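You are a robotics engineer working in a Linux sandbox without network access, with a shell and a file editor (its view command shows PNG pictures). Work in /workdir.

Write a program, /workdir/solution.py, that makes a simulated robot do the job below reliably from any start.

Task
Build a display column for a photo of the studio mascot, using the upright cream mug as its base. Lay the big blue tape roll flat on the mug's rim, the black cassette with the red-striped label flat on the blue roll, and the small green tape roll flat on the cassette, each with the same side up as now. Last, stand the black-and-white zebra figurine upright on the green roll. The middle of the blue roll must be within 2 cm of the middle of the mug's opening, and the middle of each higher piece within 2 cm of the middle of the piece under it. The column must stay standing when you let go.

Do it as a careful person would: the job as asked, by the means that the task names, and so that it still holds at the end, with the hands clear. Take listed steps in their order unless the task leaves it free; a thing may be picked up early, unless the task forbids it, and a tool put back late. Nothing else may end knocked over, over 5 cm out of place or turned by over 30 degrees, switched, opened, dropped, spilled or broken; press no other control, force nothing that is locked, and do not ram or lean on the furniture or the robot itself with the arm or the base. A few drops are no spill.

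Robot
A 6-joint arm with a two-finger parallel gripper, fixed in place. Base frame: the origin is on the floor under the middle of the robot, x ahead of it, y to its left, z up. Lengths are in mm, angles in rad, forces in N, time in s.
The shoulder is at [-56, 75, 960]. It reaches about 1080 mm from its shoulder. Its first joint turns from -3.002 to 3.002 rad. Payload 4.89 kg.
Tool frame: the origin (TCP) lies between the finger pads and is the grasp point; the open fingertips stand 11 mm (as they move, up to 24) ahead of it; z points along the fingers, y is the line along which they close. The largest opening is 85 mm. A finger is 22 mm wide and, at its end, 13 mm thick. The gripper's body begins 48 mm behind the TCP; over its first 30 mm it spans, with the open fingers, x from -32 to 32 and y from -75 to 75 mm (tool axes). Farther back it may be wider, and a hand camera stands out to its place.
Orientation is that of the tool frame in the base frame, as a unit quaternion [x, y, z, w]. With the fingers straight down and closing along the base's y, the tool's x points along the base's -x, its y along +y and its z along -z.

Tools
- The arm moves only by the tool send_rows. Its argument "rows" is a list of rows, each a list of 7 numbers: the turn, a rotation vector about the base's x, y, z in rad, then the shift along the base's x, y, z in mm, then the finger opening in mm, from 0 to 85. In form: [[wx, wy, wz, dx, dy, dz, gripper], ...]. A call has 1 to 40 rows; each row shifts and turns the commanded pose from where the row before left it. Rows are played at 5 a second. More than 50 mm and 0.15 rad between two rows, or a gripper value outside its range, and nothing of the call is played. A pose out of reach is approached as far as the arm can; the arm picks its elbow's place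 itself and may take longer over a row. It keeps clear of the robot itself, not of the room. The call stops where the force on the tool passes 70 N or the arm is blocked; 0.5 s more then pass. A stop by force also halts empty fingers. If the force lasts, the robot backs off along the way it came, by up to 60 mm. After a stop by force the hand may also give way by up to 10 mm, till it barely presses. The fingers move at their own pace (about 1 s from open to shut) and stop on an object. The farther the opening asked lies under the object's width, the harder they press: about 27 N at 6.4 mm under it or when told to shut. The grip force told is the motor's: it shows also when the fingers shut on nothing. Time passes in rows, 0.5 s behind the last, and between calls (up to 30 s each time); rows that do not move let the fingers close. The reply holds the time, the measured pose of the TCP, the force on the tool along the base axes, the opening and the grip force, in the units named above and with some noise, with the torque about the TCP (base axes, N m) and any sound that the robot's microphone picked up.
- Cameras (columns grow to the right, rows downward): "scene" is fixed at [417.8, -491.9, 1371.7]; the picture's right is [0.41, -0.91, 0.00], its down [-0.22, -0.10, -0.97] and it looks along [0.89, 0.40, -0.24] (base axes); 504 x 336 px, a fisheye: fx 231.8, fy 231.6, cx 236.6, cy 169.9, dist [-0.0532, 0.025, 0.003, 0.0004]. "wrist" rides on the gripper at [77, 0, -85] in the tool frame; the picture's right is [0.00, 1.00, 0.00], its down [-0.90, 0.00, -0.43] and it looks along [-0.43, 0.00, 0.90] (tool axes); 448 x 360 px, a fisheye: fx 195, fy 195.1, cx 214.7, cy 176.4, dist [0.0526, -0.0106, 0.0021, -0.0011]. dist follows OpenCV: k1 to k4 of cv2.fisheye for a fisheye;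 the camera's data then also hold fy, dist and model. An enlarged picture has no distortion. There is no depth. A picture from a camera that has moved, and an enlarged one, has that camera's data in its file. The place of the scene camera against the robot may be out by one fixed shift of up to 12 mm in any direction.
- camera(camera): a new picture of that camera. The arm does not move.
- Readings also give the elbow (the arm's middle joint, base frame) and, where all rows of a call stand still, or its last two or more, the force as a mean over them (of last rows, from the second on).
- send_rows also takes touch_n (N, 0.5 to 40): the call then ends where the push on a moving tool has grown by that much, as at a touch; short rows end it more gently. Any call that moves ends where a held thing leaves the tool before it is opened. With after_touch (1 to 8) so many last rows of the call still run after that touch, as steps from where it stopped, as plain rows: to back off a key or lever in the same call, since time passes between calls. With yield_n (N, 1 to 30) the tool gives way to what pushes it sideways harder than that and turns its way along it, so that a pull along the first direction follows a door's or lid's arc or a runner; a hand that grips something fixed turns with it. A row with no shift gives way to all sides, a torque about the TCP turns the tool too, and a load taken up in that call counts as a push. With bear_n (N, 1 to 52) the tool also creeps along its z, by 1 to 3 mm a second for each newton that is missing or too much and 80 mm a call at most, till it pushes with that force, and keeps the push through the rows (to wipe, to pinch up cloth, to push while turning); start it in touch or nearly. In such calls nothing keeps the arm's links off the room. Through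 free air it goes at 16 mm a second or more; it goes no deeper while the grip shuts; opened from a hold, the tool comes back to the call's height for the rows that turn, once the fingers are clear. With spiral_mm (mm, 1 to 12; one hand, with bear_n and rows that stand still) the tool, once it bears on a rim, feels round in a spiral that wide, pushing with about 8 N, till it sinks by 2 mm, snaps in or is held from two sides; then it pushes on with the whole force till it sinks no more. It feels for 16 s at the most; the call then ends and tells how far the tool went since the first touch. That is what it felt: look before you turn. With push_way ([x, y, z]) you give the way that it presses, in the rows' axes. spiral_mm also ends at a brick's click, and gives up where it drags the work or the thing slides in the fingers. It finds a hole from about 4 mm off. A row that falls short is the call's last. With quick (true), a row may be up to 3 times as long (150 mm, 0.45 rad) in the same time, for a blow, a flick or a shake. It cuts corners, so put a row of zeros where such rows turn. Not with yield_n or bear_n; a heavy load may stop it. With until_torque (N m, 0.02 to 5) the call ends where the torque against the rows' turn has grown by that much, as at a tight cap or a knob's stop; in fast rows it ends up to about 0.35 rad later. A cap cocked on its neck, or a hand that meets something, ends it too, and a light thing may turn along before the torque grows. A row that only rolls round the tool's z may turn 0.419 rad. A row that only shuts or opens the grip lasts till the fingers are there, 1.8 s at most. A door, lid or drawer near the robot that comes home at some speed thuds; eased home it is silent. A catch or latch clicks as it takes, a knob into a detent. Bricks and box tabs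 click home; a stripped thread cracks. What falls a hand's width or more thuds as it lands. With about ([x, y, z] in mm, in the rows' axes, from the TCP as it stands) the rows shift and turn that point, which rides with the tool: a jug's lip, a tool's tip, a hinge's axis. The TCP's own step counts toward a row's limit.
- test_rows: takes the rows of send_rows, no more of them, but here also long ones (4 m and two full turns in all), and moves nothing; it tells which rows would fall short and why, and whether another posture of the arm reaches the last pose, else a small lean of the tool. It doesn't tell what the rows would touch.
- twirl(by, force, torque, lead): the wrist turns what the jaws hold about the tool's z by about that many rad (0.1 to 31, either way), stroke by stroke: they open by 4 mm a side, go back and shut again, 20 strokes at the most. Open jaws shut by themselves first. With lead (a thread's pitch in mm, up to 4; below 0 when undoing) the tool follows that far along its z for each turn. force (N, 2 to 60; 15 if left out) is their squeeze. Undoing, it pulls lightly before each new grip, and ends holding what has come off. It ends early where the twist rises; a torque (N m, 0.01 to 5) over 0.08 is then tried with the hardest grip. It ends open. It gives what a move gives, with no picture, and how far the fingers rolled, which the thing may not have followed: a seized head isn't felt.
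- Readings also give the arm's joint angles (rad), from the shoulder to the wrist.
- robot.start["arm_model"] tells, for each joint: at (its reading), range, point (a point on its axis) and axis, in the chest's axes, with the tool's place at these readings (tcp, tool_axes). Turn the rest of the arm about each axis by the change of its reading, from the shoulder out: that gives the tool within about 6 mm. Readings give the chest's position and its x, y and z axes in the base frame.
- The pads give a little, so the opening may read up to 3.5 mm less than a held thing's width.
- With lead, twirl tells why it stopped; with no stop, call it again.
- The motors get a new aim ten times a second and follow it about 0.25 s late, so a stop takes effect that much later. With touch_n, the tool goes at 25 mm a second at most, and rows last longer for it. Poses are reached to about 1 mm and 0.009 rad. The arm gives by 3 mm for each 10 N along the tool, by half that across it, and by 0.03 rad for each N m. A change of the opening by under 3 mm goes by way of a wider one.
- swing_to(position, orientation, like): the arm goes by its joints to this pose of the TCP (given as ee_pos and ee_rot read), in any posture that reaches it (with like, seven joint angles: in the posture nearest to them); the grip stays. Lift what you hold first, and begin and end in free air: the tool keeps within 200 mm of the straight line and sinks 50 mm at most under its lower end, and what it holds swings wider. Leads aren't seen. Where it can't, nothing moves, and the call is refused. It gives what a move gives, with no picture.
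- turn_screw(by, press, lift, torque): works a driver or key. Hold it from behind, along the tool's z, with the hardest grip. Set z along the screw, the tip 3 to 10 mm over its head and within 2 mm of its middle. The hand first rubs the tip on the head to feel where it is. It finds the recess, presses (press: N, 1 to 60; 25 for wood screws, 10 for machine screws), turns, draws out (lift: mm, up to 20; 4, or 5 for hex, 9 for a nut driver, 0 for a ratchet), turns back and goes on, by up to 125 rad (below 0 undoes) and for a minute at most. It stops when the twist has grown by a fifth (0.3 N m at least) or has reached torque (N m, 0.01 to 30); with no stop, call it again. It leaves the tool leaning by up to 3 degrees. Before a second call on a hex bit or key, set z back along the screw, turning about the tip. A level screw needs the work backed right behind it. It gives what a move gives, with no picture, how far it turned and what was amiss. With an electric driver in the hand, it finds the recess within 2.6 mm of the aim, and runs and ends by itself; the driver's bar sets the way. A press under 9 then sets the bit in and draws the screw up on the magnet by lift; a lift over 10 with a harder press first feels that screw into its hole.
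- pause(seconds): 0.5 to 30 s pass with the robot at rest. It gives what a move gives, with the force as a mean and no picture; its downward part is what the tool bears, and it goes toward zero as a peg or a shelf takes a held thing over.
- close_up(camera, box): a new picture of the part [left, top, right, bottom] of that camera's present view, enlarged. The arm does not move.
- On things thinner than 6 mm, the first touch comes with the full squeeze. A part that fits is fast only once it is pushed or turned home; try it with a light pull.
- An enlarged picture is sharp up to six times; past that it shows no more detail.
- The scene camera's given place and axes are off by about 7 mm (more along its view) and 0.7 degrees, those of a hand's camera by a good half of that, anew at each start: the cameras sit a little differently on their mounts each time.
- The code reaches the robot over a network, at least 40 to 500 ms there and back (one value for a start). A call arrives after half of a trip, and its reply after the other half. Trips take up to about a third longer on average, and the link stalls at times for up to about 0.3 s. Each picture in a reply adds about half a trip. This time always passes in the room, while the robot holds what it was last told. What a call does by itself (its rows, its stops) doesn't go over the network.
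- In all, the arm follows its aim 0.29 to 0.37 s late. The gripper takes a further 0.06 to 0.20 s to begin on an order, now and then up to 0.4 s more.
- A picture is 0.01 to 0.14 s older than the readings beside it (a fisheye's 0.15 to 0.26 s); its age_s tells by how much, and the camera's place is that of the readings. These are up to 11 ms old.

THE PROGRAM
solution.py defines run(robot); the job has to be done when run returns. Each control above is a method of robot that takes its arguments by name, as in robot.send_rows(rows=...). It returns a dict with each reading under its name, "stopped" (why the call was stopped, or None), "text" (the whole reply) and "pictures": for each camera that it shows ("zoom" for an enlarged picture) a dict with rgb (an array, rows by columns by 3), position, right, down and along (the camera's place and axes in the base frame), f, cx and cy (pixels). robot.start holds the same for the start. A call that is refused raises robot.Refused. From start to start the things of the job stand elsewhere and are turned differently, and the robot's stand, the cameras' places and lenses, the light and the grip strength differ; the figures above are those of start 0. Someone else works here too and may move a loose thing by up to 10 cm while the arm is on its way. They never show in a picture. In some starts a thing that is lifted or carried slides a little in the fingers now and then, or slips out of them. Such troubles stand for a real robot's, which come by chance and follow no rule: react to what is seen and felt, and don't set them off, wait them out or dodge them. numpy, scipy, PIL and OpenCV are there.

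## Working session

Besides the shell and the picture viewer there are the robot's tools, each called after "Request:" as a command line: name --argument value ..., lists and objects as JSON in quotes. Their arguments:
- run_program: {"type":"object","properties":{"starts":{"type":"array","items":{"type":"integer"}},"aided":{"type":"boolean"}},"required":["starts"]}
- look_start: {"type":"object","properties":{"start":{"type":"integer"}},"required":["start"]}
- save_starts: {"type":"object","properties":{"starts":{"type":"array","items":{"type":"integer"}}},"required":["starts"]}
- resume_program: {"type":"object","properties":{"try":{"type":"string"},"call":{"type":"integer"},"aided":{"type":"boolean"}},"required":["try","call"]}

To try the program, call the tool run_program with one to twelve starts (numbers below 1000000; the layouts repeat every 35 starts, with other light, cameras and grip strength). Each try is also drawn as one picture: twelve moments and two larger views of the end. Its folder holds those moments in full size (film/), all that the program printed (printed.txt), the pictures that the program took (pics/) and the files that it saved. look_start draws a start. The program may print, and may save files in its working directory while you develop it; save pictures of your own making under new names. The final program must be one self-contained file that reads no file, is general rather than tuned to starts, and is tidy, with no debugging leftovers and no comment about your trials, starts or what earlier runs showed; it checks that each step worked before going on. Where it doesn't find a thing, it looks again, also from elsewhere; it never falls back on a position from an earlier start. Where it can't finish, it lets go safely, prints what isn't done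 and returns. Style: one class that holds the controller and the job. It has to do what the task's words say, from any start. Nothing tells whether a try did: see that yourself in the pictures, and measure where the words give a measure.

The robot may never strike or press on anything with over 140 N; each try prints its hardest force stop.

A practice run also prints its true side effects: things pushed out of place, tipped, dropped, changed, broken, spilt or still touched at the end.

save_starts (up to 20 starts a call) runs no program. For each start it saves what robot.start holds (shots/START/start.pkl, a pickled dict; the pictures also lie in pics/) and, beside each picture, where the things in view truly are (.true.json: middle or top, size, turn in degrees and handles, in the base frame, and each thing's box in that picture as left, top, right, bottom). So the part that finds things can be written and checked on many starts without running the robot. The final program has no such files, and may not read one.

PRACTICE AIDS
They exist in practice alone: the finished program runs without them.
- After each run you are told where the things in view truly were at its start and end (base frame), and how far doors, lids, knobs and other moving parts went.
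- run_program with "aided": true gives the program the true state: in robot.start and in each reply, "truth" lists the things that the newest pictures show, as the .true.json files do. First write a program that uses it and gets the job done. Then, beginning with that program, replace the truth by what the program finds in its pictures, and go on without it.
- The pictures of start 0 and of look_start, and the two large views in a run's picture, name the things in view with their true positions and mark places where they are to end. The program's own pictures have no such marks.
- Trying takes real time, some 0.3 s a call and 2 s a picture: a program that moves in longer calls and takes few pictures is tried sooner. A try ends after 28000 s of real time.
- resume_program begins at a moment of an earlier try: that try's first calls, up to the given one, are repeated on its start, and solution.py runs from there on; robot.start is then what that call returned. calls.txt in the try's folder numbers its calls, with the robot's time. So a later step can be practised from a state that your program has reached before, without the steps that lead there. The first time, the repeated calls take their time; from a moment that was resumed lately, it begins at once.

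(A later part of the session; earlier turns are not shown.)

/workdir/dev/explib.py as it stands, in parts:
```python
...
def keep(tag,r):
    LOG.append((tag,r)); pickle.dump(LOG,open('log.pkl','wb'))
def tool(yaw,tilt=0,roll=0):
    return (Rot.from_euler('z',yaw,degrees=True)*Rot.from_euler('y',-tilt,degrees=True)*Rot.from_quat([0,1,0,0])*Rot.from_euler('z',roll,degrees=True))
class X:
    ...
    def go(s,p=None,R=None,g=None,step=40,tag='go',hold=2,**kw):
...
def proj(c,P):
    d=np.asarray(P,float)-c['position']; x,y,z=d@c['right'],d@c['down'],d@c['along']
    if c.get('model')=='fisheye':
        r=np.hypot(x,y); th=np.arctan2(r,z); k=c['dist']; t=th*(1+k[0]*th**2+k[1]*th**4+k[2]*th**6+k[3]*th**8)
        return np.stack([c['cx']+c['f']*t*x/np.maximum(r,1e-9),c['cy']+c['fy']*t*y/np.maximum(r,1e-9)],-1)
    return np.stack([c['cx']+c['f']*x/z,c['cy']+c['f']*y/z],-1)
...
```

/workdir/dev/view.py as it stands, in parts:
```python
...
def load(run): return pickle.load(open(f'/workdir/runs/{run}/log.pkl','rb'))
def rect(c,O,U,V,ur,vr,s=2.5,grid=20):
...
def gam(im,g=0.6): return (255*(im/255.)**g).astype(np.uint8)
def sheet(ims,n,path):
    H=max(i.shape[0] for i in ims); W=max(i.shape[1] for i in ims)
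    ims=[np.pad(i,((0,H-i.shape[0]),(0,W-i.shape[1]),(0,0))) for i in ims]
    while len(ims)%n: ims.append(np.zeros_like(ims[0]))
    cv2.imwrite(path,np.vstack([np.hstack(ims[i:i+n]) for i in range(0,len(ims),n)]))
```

View /workdir/pics/a.png

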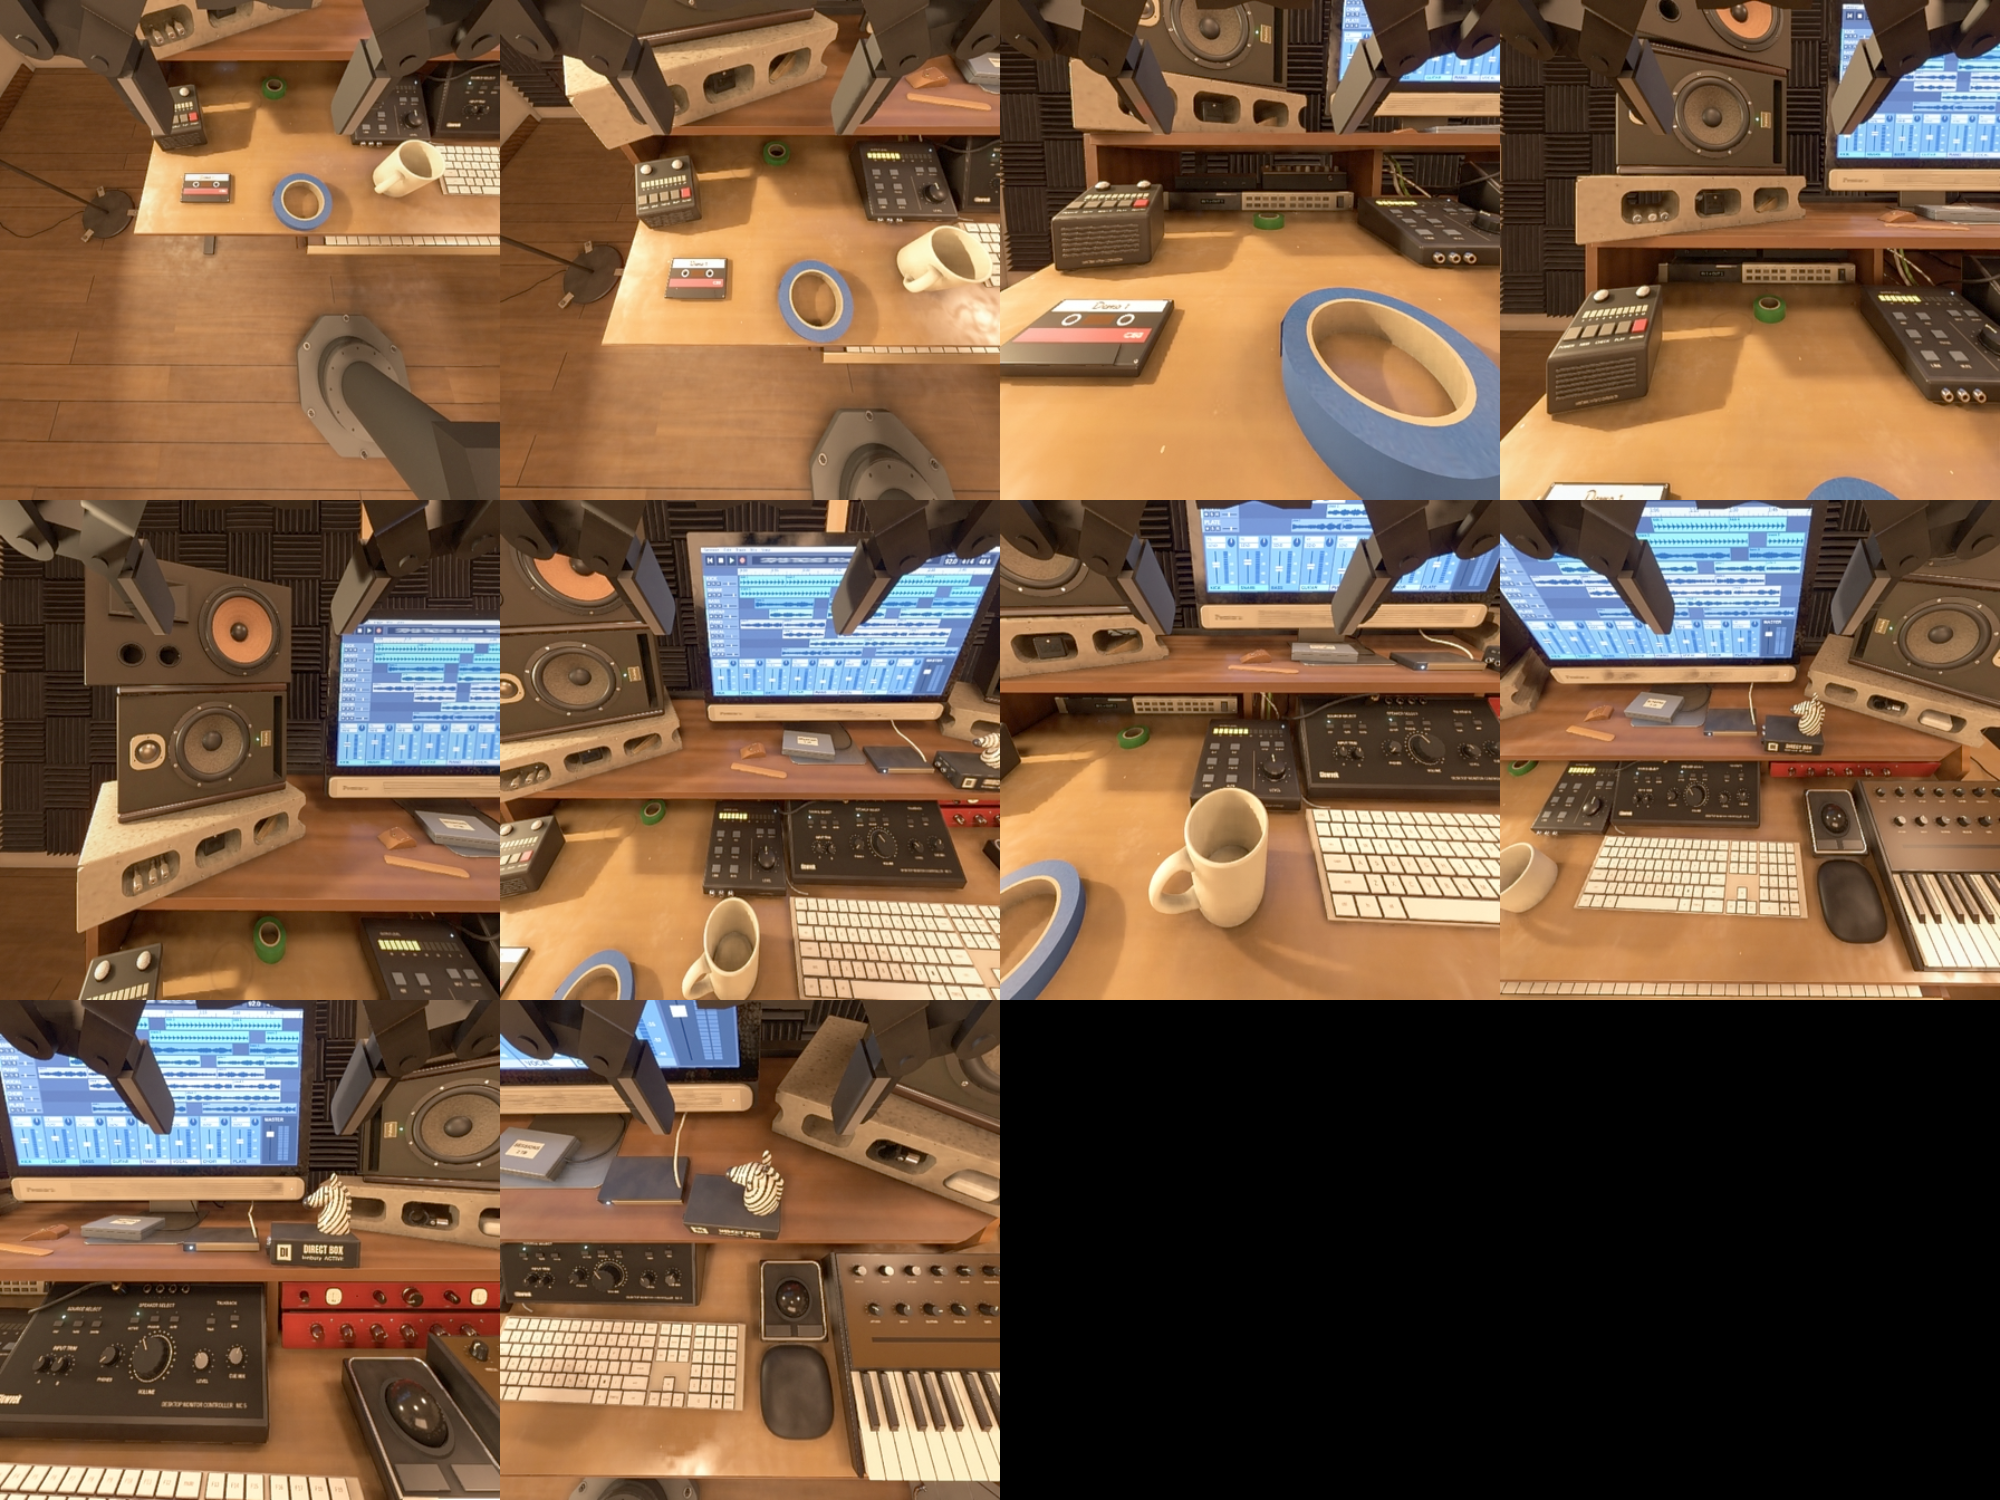

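View /workdir/pics/b.png

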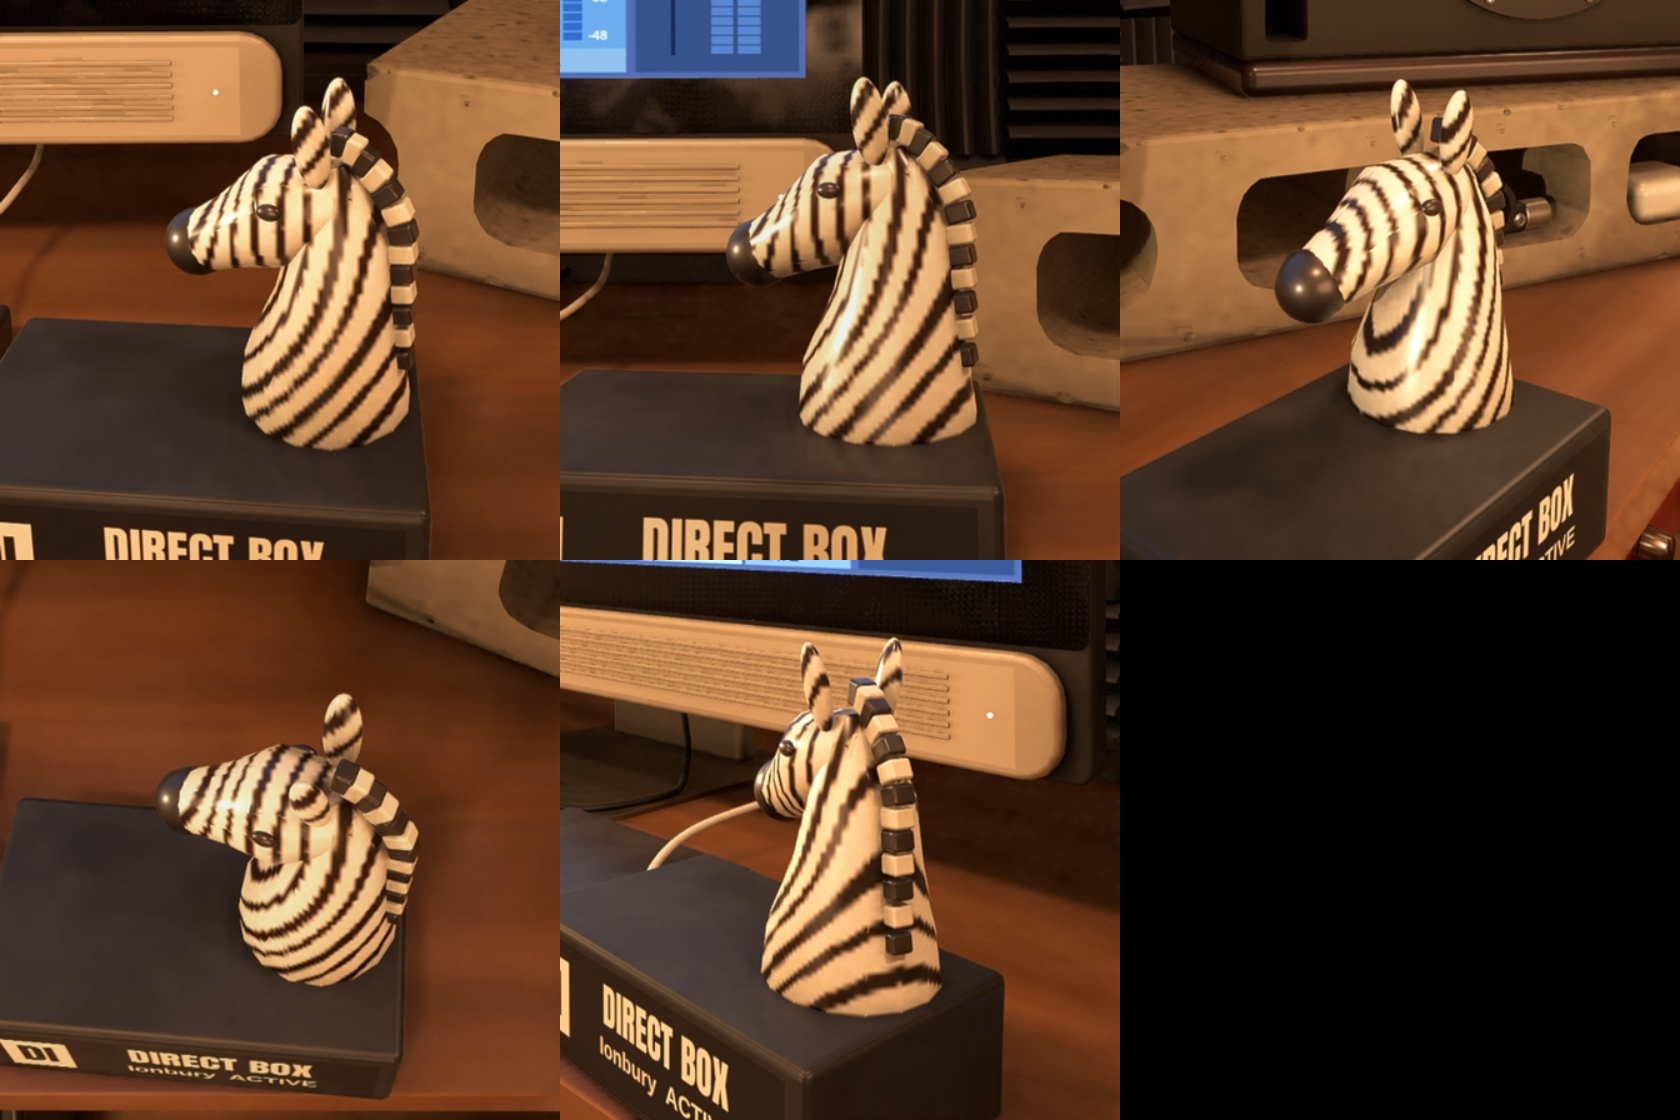

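```bash
cd /workdir/dev; cat > a.py <<'E'
from view import *
L=dict(load('006_start0'))
def P(t): return list(L[t]['pictures'].values())[0]
# u = -y , v = -x
A=[gam(rect(P(t),[0,0,z],[0,-1,0],[-1,0,0],(-750,50),(-950,-420),1.2),0.7) for t,z in [('a_z',800),('b_z',972),('e_z',972),('d_z',972)]]
sheet(A,2,'../pics/a.png')
E
python3 a.py
```

```text
(no output)
```

View /workdir/pics/a.png

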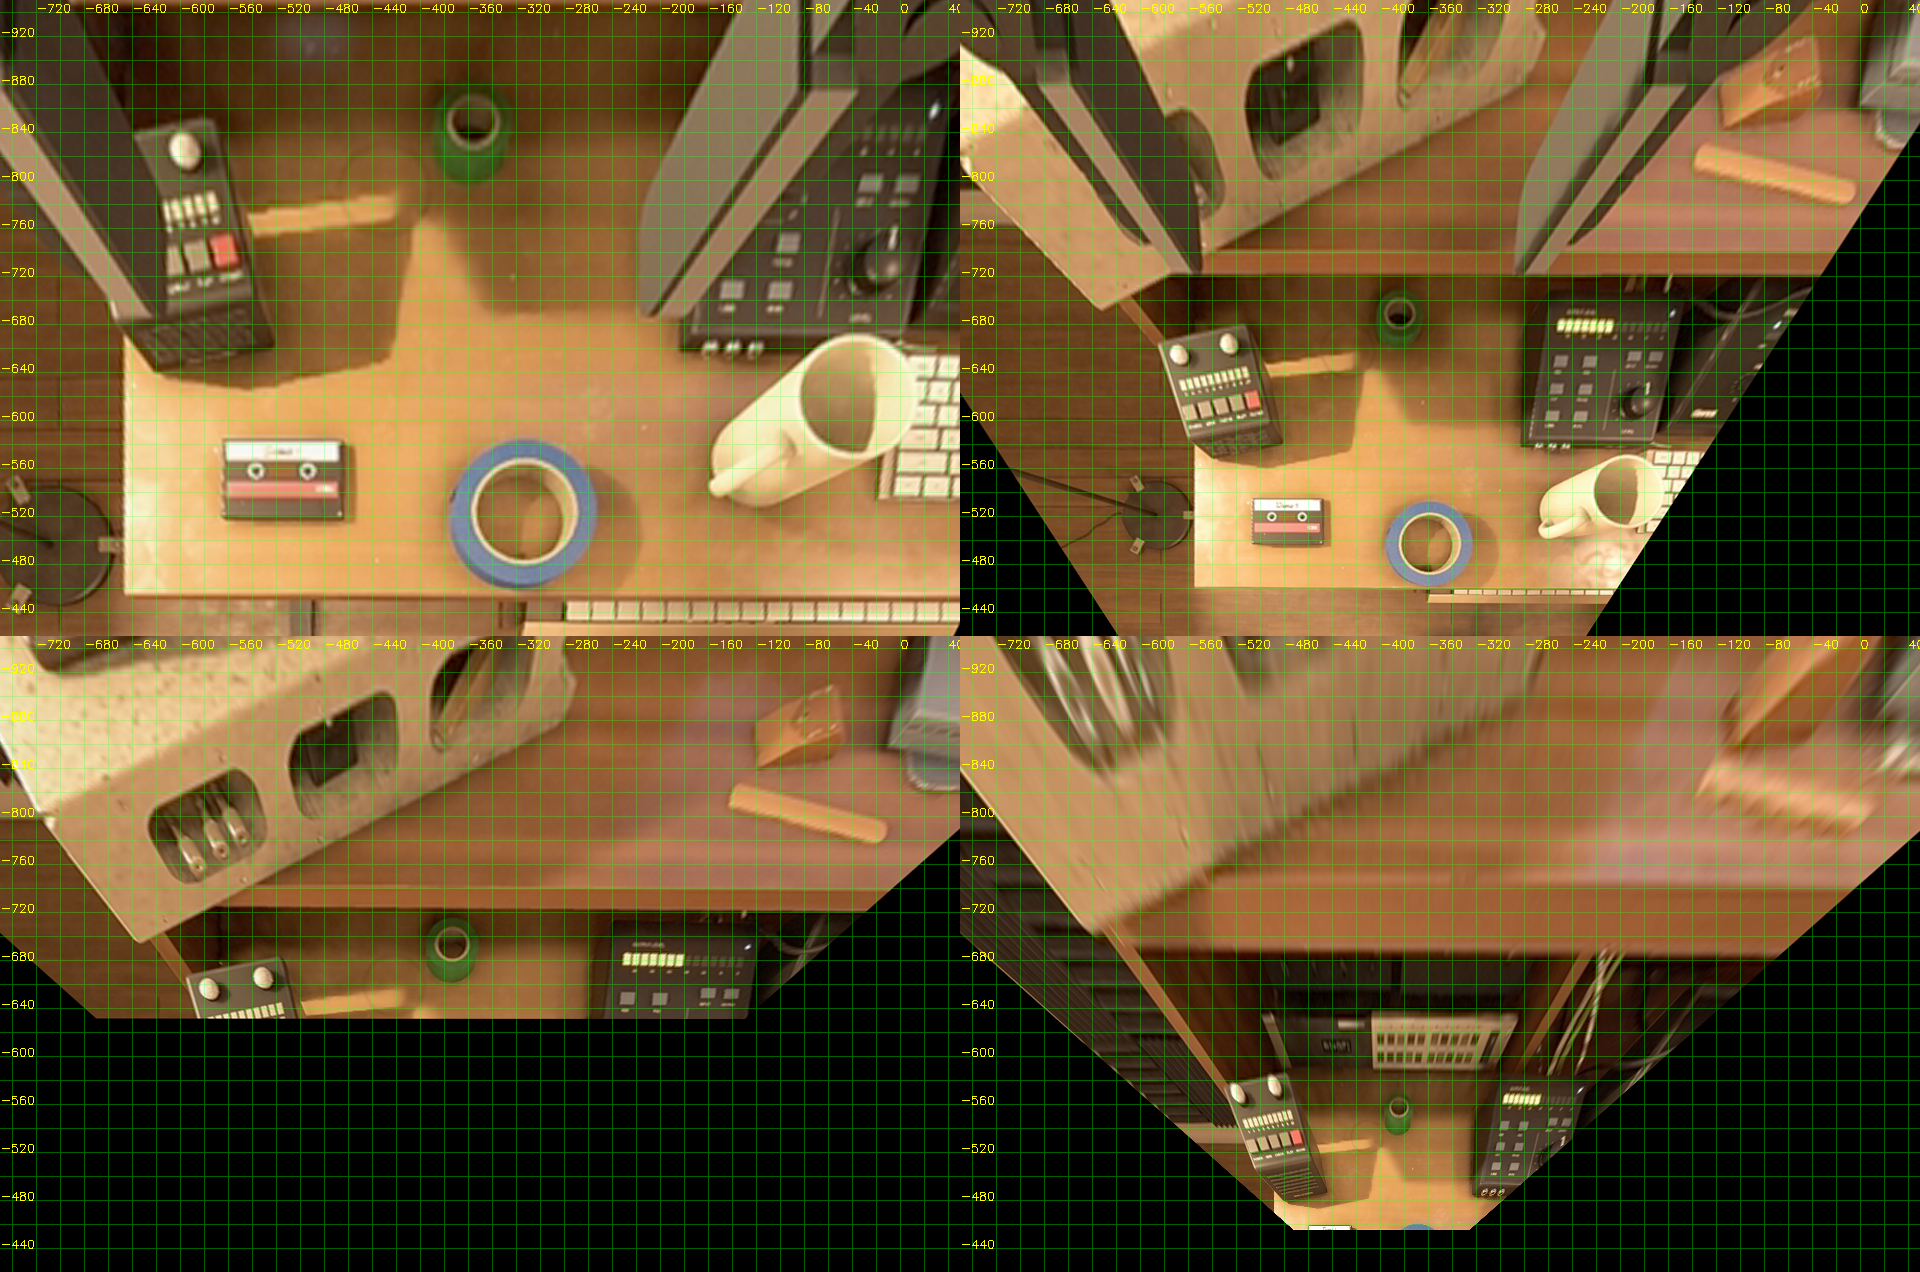

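```bash
cd /workdir/dev; cat > room.py <<'E'
import numpy as np, cv2
from explib import proj
# cx,cy,lx,ly,yaw,z0,z1 (start-0 frame)
def B(x0,x1,y0,y1,z0,z1): return ((x0+x1)/2,(y0+y1)/2,x1-x0,y1-y0,0,z0,z1)
BOX={'desk':B(450,1150,-950,650,770,800),'piano':B(400,700,-880,330,660,745),'shelf':B(740,1120,-850,650,950,972),
'supL':B(760,1120,630,650,800,950),'supM':B(790,1120,125,145,800,950),'rack':B(960,1120,145,630,800,900),
'rec':(688,583,104,100,-78,800,896),'iface':(731,112,164,170,-91,800,860),'ctrl':B(640,860,-340,15,800,905),'kbd':B(522,637,-400,22,800,817),
'blockL':(892,519,397,260,-62,972,1064),'spkL':(937,520,330,246,-68,1064,1304),'spkL2':(903,529,382,220,-64,1304,1519),
'screen':B(910,960,-424,228,1025,1470),'di':(777,-390,124,76,-95,972,1013),
'blockR':(892,-719,397,260,62,972,1064),'spkR':(937,-720,330,246,68,1064,1304),'spkR2':(903,-729,382,220,64,1304,1519),
'synth':B(455,760,-1000,-555,800,885)}
def corners(b):
    cx,cy,lx,ly,a,z0,z1=b; a=np.radians(a); c,s=np.cos(a),np.sin(a)
    return np.array([[cx+c*u*lx/2-s*v*ly/2,cy+s*u*lx/2+c*v*ly/2,z] for z in (z0,z1) for u,v in((-1,-1),(1,-1),(1,1),(-1,1))])
E_=[(0,1),(1,2),(2,3),(3,0),(4,5),(5,6),(6,7),(7,4),(0,4),(1,5),(2,6),(3,7)]
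def overlay(c,boxes,s=2,T=lambda P:P,g=0.7):
    im=cv2.resize((255*(c['rgb'][...,::-1]/255.)**g).astype(np.uint8),None,fx=s,fy=s,interpolation=cv2.INTER_CUBIC)
    for b in boxes:
        C=T(corners(b))
        for i,j in E_:
            P=np.linspace(C[i],C[j],30); P=P[(P-c['position'])@c['along']>30]
            if len(P)>1: cv2.polylines(im,[np.round(((proj(c,P)+0.5)*s-0.5)*8).astype(np.int32)],False,(0,255,0),1,cv2.LINE_AA,3)
    return im
E
cat > a.py <<'E'
from view import *
from room import *
L=dict(load('006_start0'))
def P(t): return list(L[t]['pictures'].values())[0]
sheet([overlay(P(t+'_z'),BOX.values(),1.5)[::-1,::-1] for t in 'cdefhj'],3,'../pics/a.png')
E
python3 a.py
```

```text
(no output)
```

View /workdir/pics/a.png

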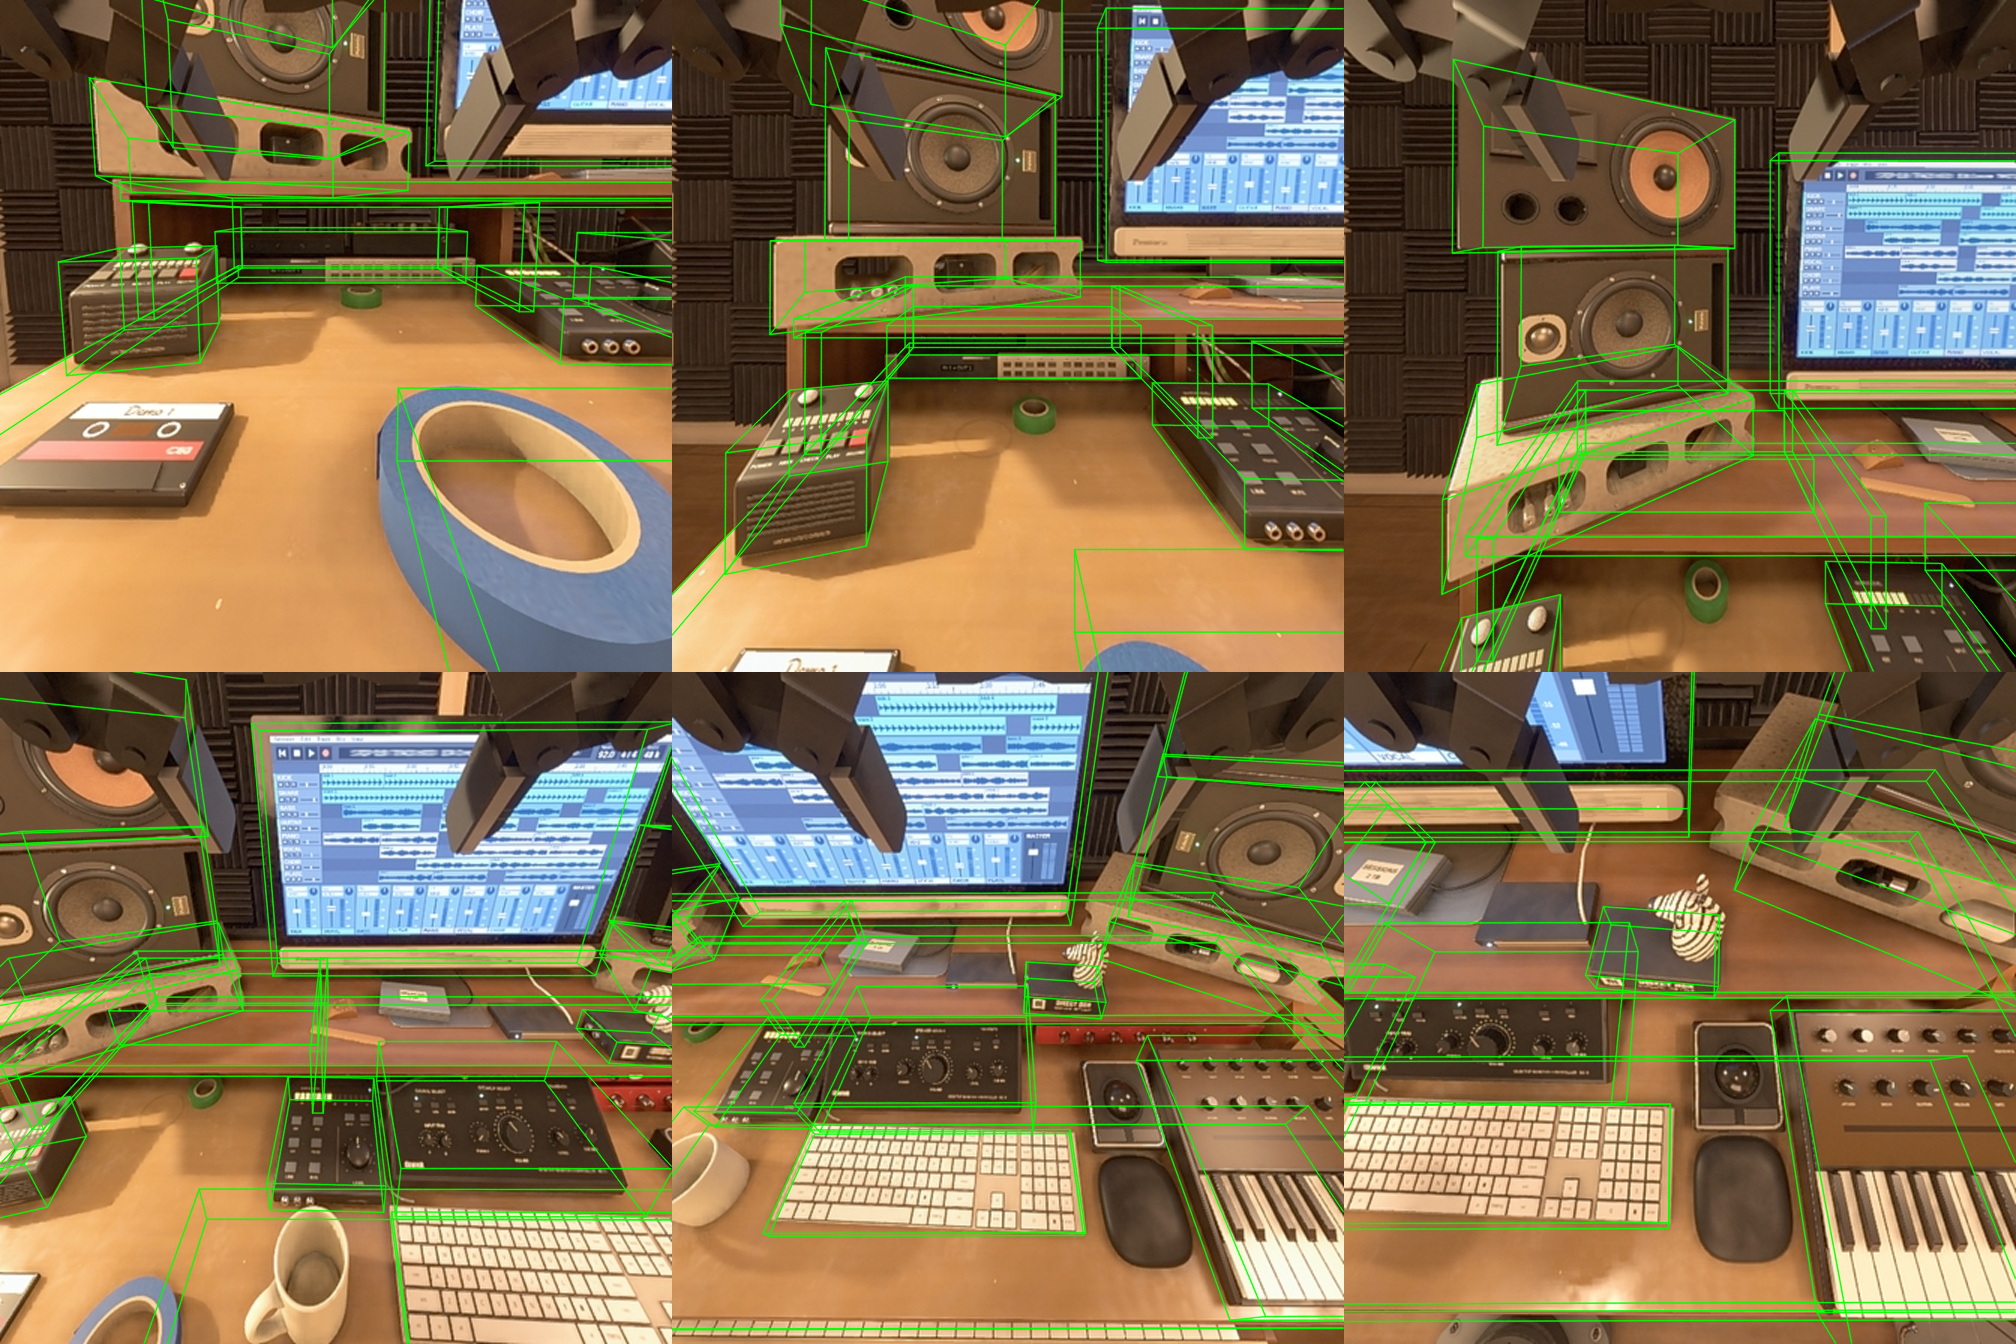

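```bash
cd /workdir; cat >> dev/explib.py <<'E'
def sync(x):
    x.p=np.array(x.last['ee_pos'],float); x.R=Rot.from_quat(x.last['ee_rot'])
def exact(x,p,R,g=None,n=2,tag='ex'):
    sync(x); x.go(p,R,g,tag=tag)
    for i in range(n): sync(x); x.go(p,R,g,tag=tag,hold=1)
def touch(x,d,step=1.0,n=40,F=3,tag='touch'):
    d=np.array(d,float)
    for k in range(4):
        r=x.r.send_rows(rows=[[0,0,0,*map(float,d*step),x.g]]*n,touch_n=F); x.last=r
        if r['stopped']: break
    r2=x.r.pause(seconds=0.5); x.last=r2
    print(tag,r['stopped'],r['ee_pos'],r2['ee_pos'],r2['ee_rot'],'F',r2['mean force'],'T',r2['ft_torque'],r2['opening']); keep(tag,r); keep(tag+'p',r2); sync(x)
E
cat dev/explib.py > solution.py; cat >> solution.py <<'E'
def run(robot):
    x=X(robot)
    X0,Y0=660,-211
    exact(x,[X0-20,Y0,850],tool(0),85,3)
    for g,z in [(85,820),(64,828),(18,833),(0,833)]:
        x.go([X0-20,Y0,z+10],tool(0),g,hold=6); x.go([X0-20,Y0,z]); touch(x,[0,0,-1],0.6,tag=f'T g{g}'); x.go(x.p+[0,0,20])
    for t,z in [(50,845),(60,865)]:
        x.go([X0,Y0,900],tool(0,t),0); x.go([X0+40,Y0,z]); touch(x,[0,0,-1],0.8,tag=f'T camdown{t}'); x.go(x.p+[0,0,40])
    x.go([X0-40,Y0,920],tool(0,30),0); x.go([X0-40,Y0,920],tool(0,30,-90),0)
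    for t,z in [(45,860),(60,875)]:
        x.go([X0,Y0,900],tool(0,t,-90),0); x.go([X0+40,Y0,z]); touch(x,[0,0,-1],0.8,tag=f'T side{t}'); x.go(x.p+[0,0,40])
    x.go([X0-60,Y0,900],tool(0,55,-90),0);x.go([X0-60,Y0,900],tool(0,55,-175),0)
    print(x.last['text'])
    for t,z in [(70,850)]:
        x.go([X0-60,Y0,880],tool(0,t,-175),0); x.go([X0-60,Y0,z]); touch(x,[0,0,-1],0.8,tag=f'T camup{t}'); x.go(x.p+[0,0,40])
E
```

```text
(no output)
```

Request:
run_program --starts '[2]' --aided true

```text
start 2: the program ran to its end; ended at 148 s after 55 calls; force stops 0; side effects: none; picture: runs/007_start2/film.png
truly, at the start (base frame, mm): masking tape middle [615.0, -63.0, 812.0], turned 4.0 degrees; mug middle [548.0, -355.0, 847.0], turned 145.0 degrees; cassette middle [500.0, 0.0, 804.0], turned -90.0 degrees; insulating tape middle [803.0, -165.0, 809.0], turned -169.0 degrees; interface link button middle [675.0, -329.0, 836.0], slid to -0.0 (shut 0.0, open 2.0); interface cut button middle [705.0, -329.0, 842.0], slid to -0.0 (shut 0.0, open 2.0); recorder record button middle [672.0, 42.0, 875.0], slid to -0.0 (shut 0.0, open 2.0); pocket tuner middle [811.0, -24.0, 1013.0], turned -59.0 degrees; interface mute button middle [674.0, -365.0, 836.0], slid to -0.0 (shut 0.0, open 2.0); piano c 2 key middle [492.0, -248.0, 730.0], turned to -0.0 degrees (shut 0.0, open 3.0); recorder play button middle [668.0, 60.0, 875.0], slid to -0.0 (shut 0.0, open 2.0); interface 48v button middle [736.0, -330.0, 848.0], slid to -0.0 (shut 0.0, open 2.0); piano d 2 key middle [493.0, -272.0, 731.0], turned to -0.0 degrees (shut 0.0, open 3.0); interface phase button middle [705.0, -365.0, 842.0], slid to -0.0 (shut 0.0, open 2.0); wooden wedge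 middle [851.0, -131.0, 1006.0], turned -130.0 degrees; piano e 2 key middle [492.0, -297.0, 730.0], turned to -0.0 degrees (shut 0.0, open 3.0)
truly, at the end (base frame, mm): masking tape middle [615.0, -63.0, 812.0], turned 4.0 degrees; mug middle [548.0, -355.0, 847.0], turned 145.0 degrees; cassette middle [500.0, 0.0, 804.0], turned -90.0 degrees; insulating tape middle [803.0, -165.0, 809.0], turned -169.0 degrees; interface link button middle [675.0, -329.0, 836.0], slid to -0.0 (shut 0.0, open 2.0); interface cut button middle [705.0, -329.0, 842.0], slid to -0.0 (shut 0.0, open 2.0); interface mute button middle [674.0, -365.0, 836.0], slid to -0.0 (shut 0.0, open 2.0); piano c 2 key middle [492.0, -248.0, 730.0], turned to -0.0 degrees (shut 0.0, open 3.0); interface 48v button middle [736.0, -330.0, 848.0], slid to -0.0 (shut 0.0, open 2.0); piano d 2 key middle [493.0, -272.0, 731.0], turned to -0.0 degrees (shut 0.0, open 3.0); interface phase button middle [705.0, -365.0, 842.0], slid to -0.0 (shut 0.0, open 2.0); piano e 2 key middle [492.0, -297.0, 730.0], turned to -0.0 degrees (shut 0.0, open 3.0); piano f 2 key middle [491.0, -319.0, 730.0], turned to -0.0 degrees (shut 0.0, open 3.0); interface pad button middle [735.0, -366.0, 848.0], slid to -0.0 (shut 0.0, open 2.0); piano g 2 key middle [492.0, -343.0, 730.0], turned to -0.0 degrees (shut 0.0, open 3.0); audio interface middle [731.0, -388.0, 830.0], turned -91.0 degrees
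truly, parts that move: interface link button slides from 0 (shut) to 2 (open) mm: -0 at the start, -0 to -0 on the way, -0 at the end; interface cut button slides from 0 (shut) to 2 (open) mm: -0 at the start, -0 to -0 on the way, -0 at the end; recorder record button slides from 0 (shut) to 2 (open) mm: -0 at the start, -0 to -0 on the way, -0 at the end; interface mute button slides from 0 (shut) to 2 (open) mm: -0 at the start, -0 to -0 on the way, -0 at the end; piano c 2 key turns from 0 (shut) to 3 (open) degrees: -0 at the start, -0 to -0 on the way, -0 at the end; recorder play button slides from 0 (shut) to 2 (open) mm: -0 at the start, -0 to -0 on the way, -0 at the end; interface 48v button slides from 0 (shut) to 2 (open) mm: -0 at the start, -0 to -0 on the way, -0 at the end; piano d 2 key turns from 0 (shut) to 3 (open) degrees: -0 at the start, -0 to -0 on the way, -0 at the end
2, 864.6] 0.0 None
T camdown60 stopped in row 40: the force on the tool changed by as much as was asked; the commanded pose now lies on the row's line, as far along as the tool got [699.9, -211.5, 833.2] [699.9, -211.5, 833.2] [0.003, 0.866, -0.001, 0.5] F [0.18, -0.32, -0.02] T [-0.01, 0.06, 0.01] 0.0
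go [ 699.9 -211.5  873.2] [698.8, -210.8, 873.7] 0.0 None
go [ 620. -211.  920.] [619.6, -210.4, 920.3] 0.0 None
go [ 620. -211.  920.] [619.7, -210.3, 920.2] 0.0 None
go [ 660. -211.  900.] [659.7, -210.5, 900.5] 0.0 None
go [ 700. -211.  860.] [699.1, -210.1, 860.0] 0.0 None
T side45 stopped in row 9: the force on the tool changed by as much as was asked; the commanded pose now lies on the row's line, as far along as the tool got [699.8, -210.5, 823.3] [699.8, -210.4, 823.3] [-0.653, 0.654, -0.271, 0.269] F [0.11, -0.29, 0.35] T [-0.01, 0.02, -0.02] 0.0
go [ 699.8 -210.4  863.3] [700.0, -210.5, 863.1] 0.0 None
go [ 660. -211.  900.] [660.2, -209.7, 899.5] 0.0 None
go [ 700. -211.  875.] [699.7, -211.3, 873.8] 0.0 None
T side60 stopped in row 23: the force on the tool changed by as much as was asked; the commanded pose now lies on the row's line, as far along as the tool got [699.5, -210.9, 826.7] [699.5, -210.9, 826.7] [0.614, -0.611, 0.353, -0.353] F [0.01, -0.24, 0.16] T [-0.02, -0.02, -0.02] 0.0
go [ 699.5 -210.9  866.7] [699.8, -211.2, 866.6] 0.0 None
go [ 600. -211.  900.] [601.1, -210.9, 899.9] 0.0 None
go [ 600. -211.  900.] [601.8, -210.3, 899.9] 0.0 None
clock: 132.8
ee_pos: [601.8, -210.3, 899.9]
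ee_rot: [0.834, -0.301, 0.435, -0.156]
wrist_force: [0.2, 0.0, -0.5]
ft_torque: [0.04, -0.01, 0.04]
opening: 0.0
gripper_force: 25.3
joint angles: [-0.887, 0.443, 0.0, 2.379, 3.56, 0.885, -3.061]
elbow: [181.8, -137.6, 1345.0]
out of reach, approached as far as the arm can: row 8 (row 8: joint 6 at its end (1 is at the shoulder); short by 1.0 mm and 0.105 rad)
joints allow a turn about the tool's z of: [6.109, 0.0]
chest position: [0.1, -0.1, 960.1]
chest axes: [[1.0, 0.0, 0.0], [0.0, 1.0, 0.0], [0.0, 0.0, 1.0]]
go [ 600. -211.  880.] [601.8, -209.9, 880.1] 0.0 None
go [ 600. -211.  850.] [601.0, -210.5, 850.2] 0.0 None
T camup70 stopped in row 38: the force on the tool changed by as much as was asked; the commanded pose now lies on the row's line, as far along as the tool got [601.0, -210.6, 821.8] [601.4, -209.6, 821.7] [0.769, -0.28, 0.541, -0.192] F [0.1, -0.17, 0.19] T [0.01, -0.05, 0.0] 0.0
go [ 601.4 -209.6  861.7] [601.5, -209.7, 861.8] 0.0 None
```

```bash
cd /workdir; sed 's/: the force on the tool changed.*the tool got//' runs/007_start2/printed.txt | grep -E "^(T|ex)"; cut -c1-60 runs/007_start2/calls.txt | head -16
```

```text
ex [ 640. -211.  850.] [640.0, -212.7, 850.2] 85.1 None
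ex [ 640. -211.  850.] [640.4, -210.3, 850.2] 85.1 None
ex [ 640. -211.  850.] [639.5, -211.4, 850.3] 85.1 None
ex [ 640. -211.  850.] [640.4, -210.4, 849.4] 85.1 None
T g85 stopped in row 18 [640.2, -209.8, 810.8] [640.2, -209.8, 810.8] [0.0, 1.0, 0.0, 0.0] F [-0.06, -0.03, -0.03] T [-0.03, 0.01, 0.03] 85.1
T g64 stopped in row 22 [640.0, -211.0, 817.8] [640.0, -211.0, 817.8] [0.0, 1.0, 0.0, 0.0] F [0.37, 0.09, 0.27] T [-0.05, 0.0, 0.0] 64.3
T g18 stopped in row 19 [640.4, -210.8, 824.2] [640.4, -210.8, 824.2] [0.0, 1.0, 0.0, 0.0] F [0.12, -0.07, 0.09] T [0.02, -0.03, -0.01] 17.8
T g0 stopped in row 20 [639.1, -211.2, 824.0] [639.2, -211.2, 824.0] [0.0, 1.0, 0.0, 0.0] F [0.14, 0.01, 0.15] T [-0.02, -0.01, 0.0] 0.0
T camdown50 stopped in row 30 [700.8, -211.2, 823.7] [700.9, -211.2, 823.7] [-0.002, 0.906, 0.0, 0.423] F [-0.34, -0.04, -0.19] T [-0.01, 0.04, 0.0] 0.0
T camdown60 stopped in row 40 [699.9, -211.5, 833.2] [699.9, -211.5, 833.2] [0.003, 0.866, -0.001, 0.5] F [0.18, -0.32, -0.02] T [-0.01, 0.06, 0.01] 0.0
T side45 stopped in row 9 [699.8, -210.5, 823.3] [699.8, -210.4, 823.3] [-0.653, 0.654, -0.271, 0.269] F [0.11, -0.29, 0.35] T [-0.01, 0.02, -0.02] 0.0
T side60 stopped in row 23 [699.5, -210.9, 826.7] [699.5, -210.9, 826.7] [0.614, -0.611, 0.353, -0.353] F [0.01, -0.24, 0.16] T [-0.02, -0.02, -0.02] 0.0
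T camup70 stopped in row 38 [601.0, -210.6, 821.8] [601.4, -209.6, 821.7] [0.769, -0.28, 0.541, -0.192] F [0.1, -0.17, 0.19] T [0.01, -0.05, 0.0] 0.0
1 2.6 s send_rows
2 4.0 s send_rows
3 5.3 s send_rows
4 6.7 s send_rows
5 9.1 s send_rows
6 10.6 s send_rows
7 15.1 s send_rows
8 16.4 s pause
9 17.9 s send_rows
10 20.3 s send_rows
11 21.9 s send_rows
12 27.1 s send_rows
13 28.4 s pause
14 30.0 s send_rows
15 32.3 s send_rows
16 33.9 s send_rows
```

```bash
cd /workdir/dev; cat >> view.py <<'E'
def rays(c,uv):
    uv=np.atleast_2d(np.array(uv,float)); x=(uv[:,0]-c['cx'])/c['f']; y=(uv[:,1]-c['cy'])/c.get('fy',c['f'])
    if c.get('model')=='fisheye':
        t=np.hypot(x,y); th=t.copy(); k=c['dist']
        for i in range(10): th=t/(1+k[0]*th**2+k[1]*th**4+k[2]*th**6+k[3]*th**8)
        d=np.c_[np.sin(th)*x/t,np.sin(th)*y/t,np.cos(th)]
    else: d=np.c_[x,y,np.ones(len(x))]
    d=d@np.array([c['right'],c['down'],c['along']]); return d/np.linalg.norm(d,axis=1)[:,None]
POSE=pickle.load(open('/workdir/pose.pkl','rb'))
def todesk(c,s):
    th,t=POSE[s]; R=Rot.from_euler('z',-th,degrees=True).as_matrix(); c=dict(c)
    c['position']=R@(c['position']-np.r_[t,0])
    for k in('right','down','along'): c[k]=R@c[k]
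    return c
def start(s): return pickle.load(open(f'/workdir/shots/{s}/start.pkl','rb'))
def tri(obs):
    A=np.zeros((3,3));b=np.zeros(3)
    for c,uv in obs:
        d=rays(c,uv)[0]; M=np.eye(3)-np.outer(d,d); A+=M; b+=M@c['position']
    P=np.linalg.solve(A,b); return np.round(P),[round(float(np.linalg.norm(proj(c,P)-uv)),1) for c,uv in obs]
E
cat > a.py <<'E'
from view import *
from room import *
S=lambda s,c='scene':todesk(start(s)['pictures'][c],s)
print('lamp head',tri([(S(0),(15,158)),(S(3),(1746-1512,187)),(S(5),(709-504,520-336)),(S(17),(658-504,419-336)),(S(18),(1201-1008,503-336)),(S(10),(1122-1008,690-672))]))
print('lamp base',tri([(S(0,'wrist'),(317,180)),(S(29,'wrist'),(745-448,470-360)),(S(15),(1655-1512,263)),(S(32,'wrist'),(334,889-720))]))
L=dict(load('006_start0'))
def P(t): return list(L[t]['pictures'].values())[0]
A=[gam(rect(P(t),[740,0,0],[0,-1,0],[0,0,-1],(-700,-100),(-1080,-790),1.6,10),0.7) for t in ['c_z','d_z']]
A+=[gam(rect(P(t),[0,0,z],[0,-1,0],[-1,0,0],(300,900),(-1000,-710),1.6),0.7) for t,z in [('h_z',972),('j_z',972),('h_z',1064),('j_z',1064)]]
sheet(A,2,'../pics/a.png')
E
python3 a.py
```

```text
lamp head (array([ 685., 1075., 1244.]), [2.8, 3.8, 1.1, 1.6, 3.3, 3.1])
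lamp base (array([ 710., 1233.,    8.]), [2.2, 2.5, 3.2, 1.6])
```

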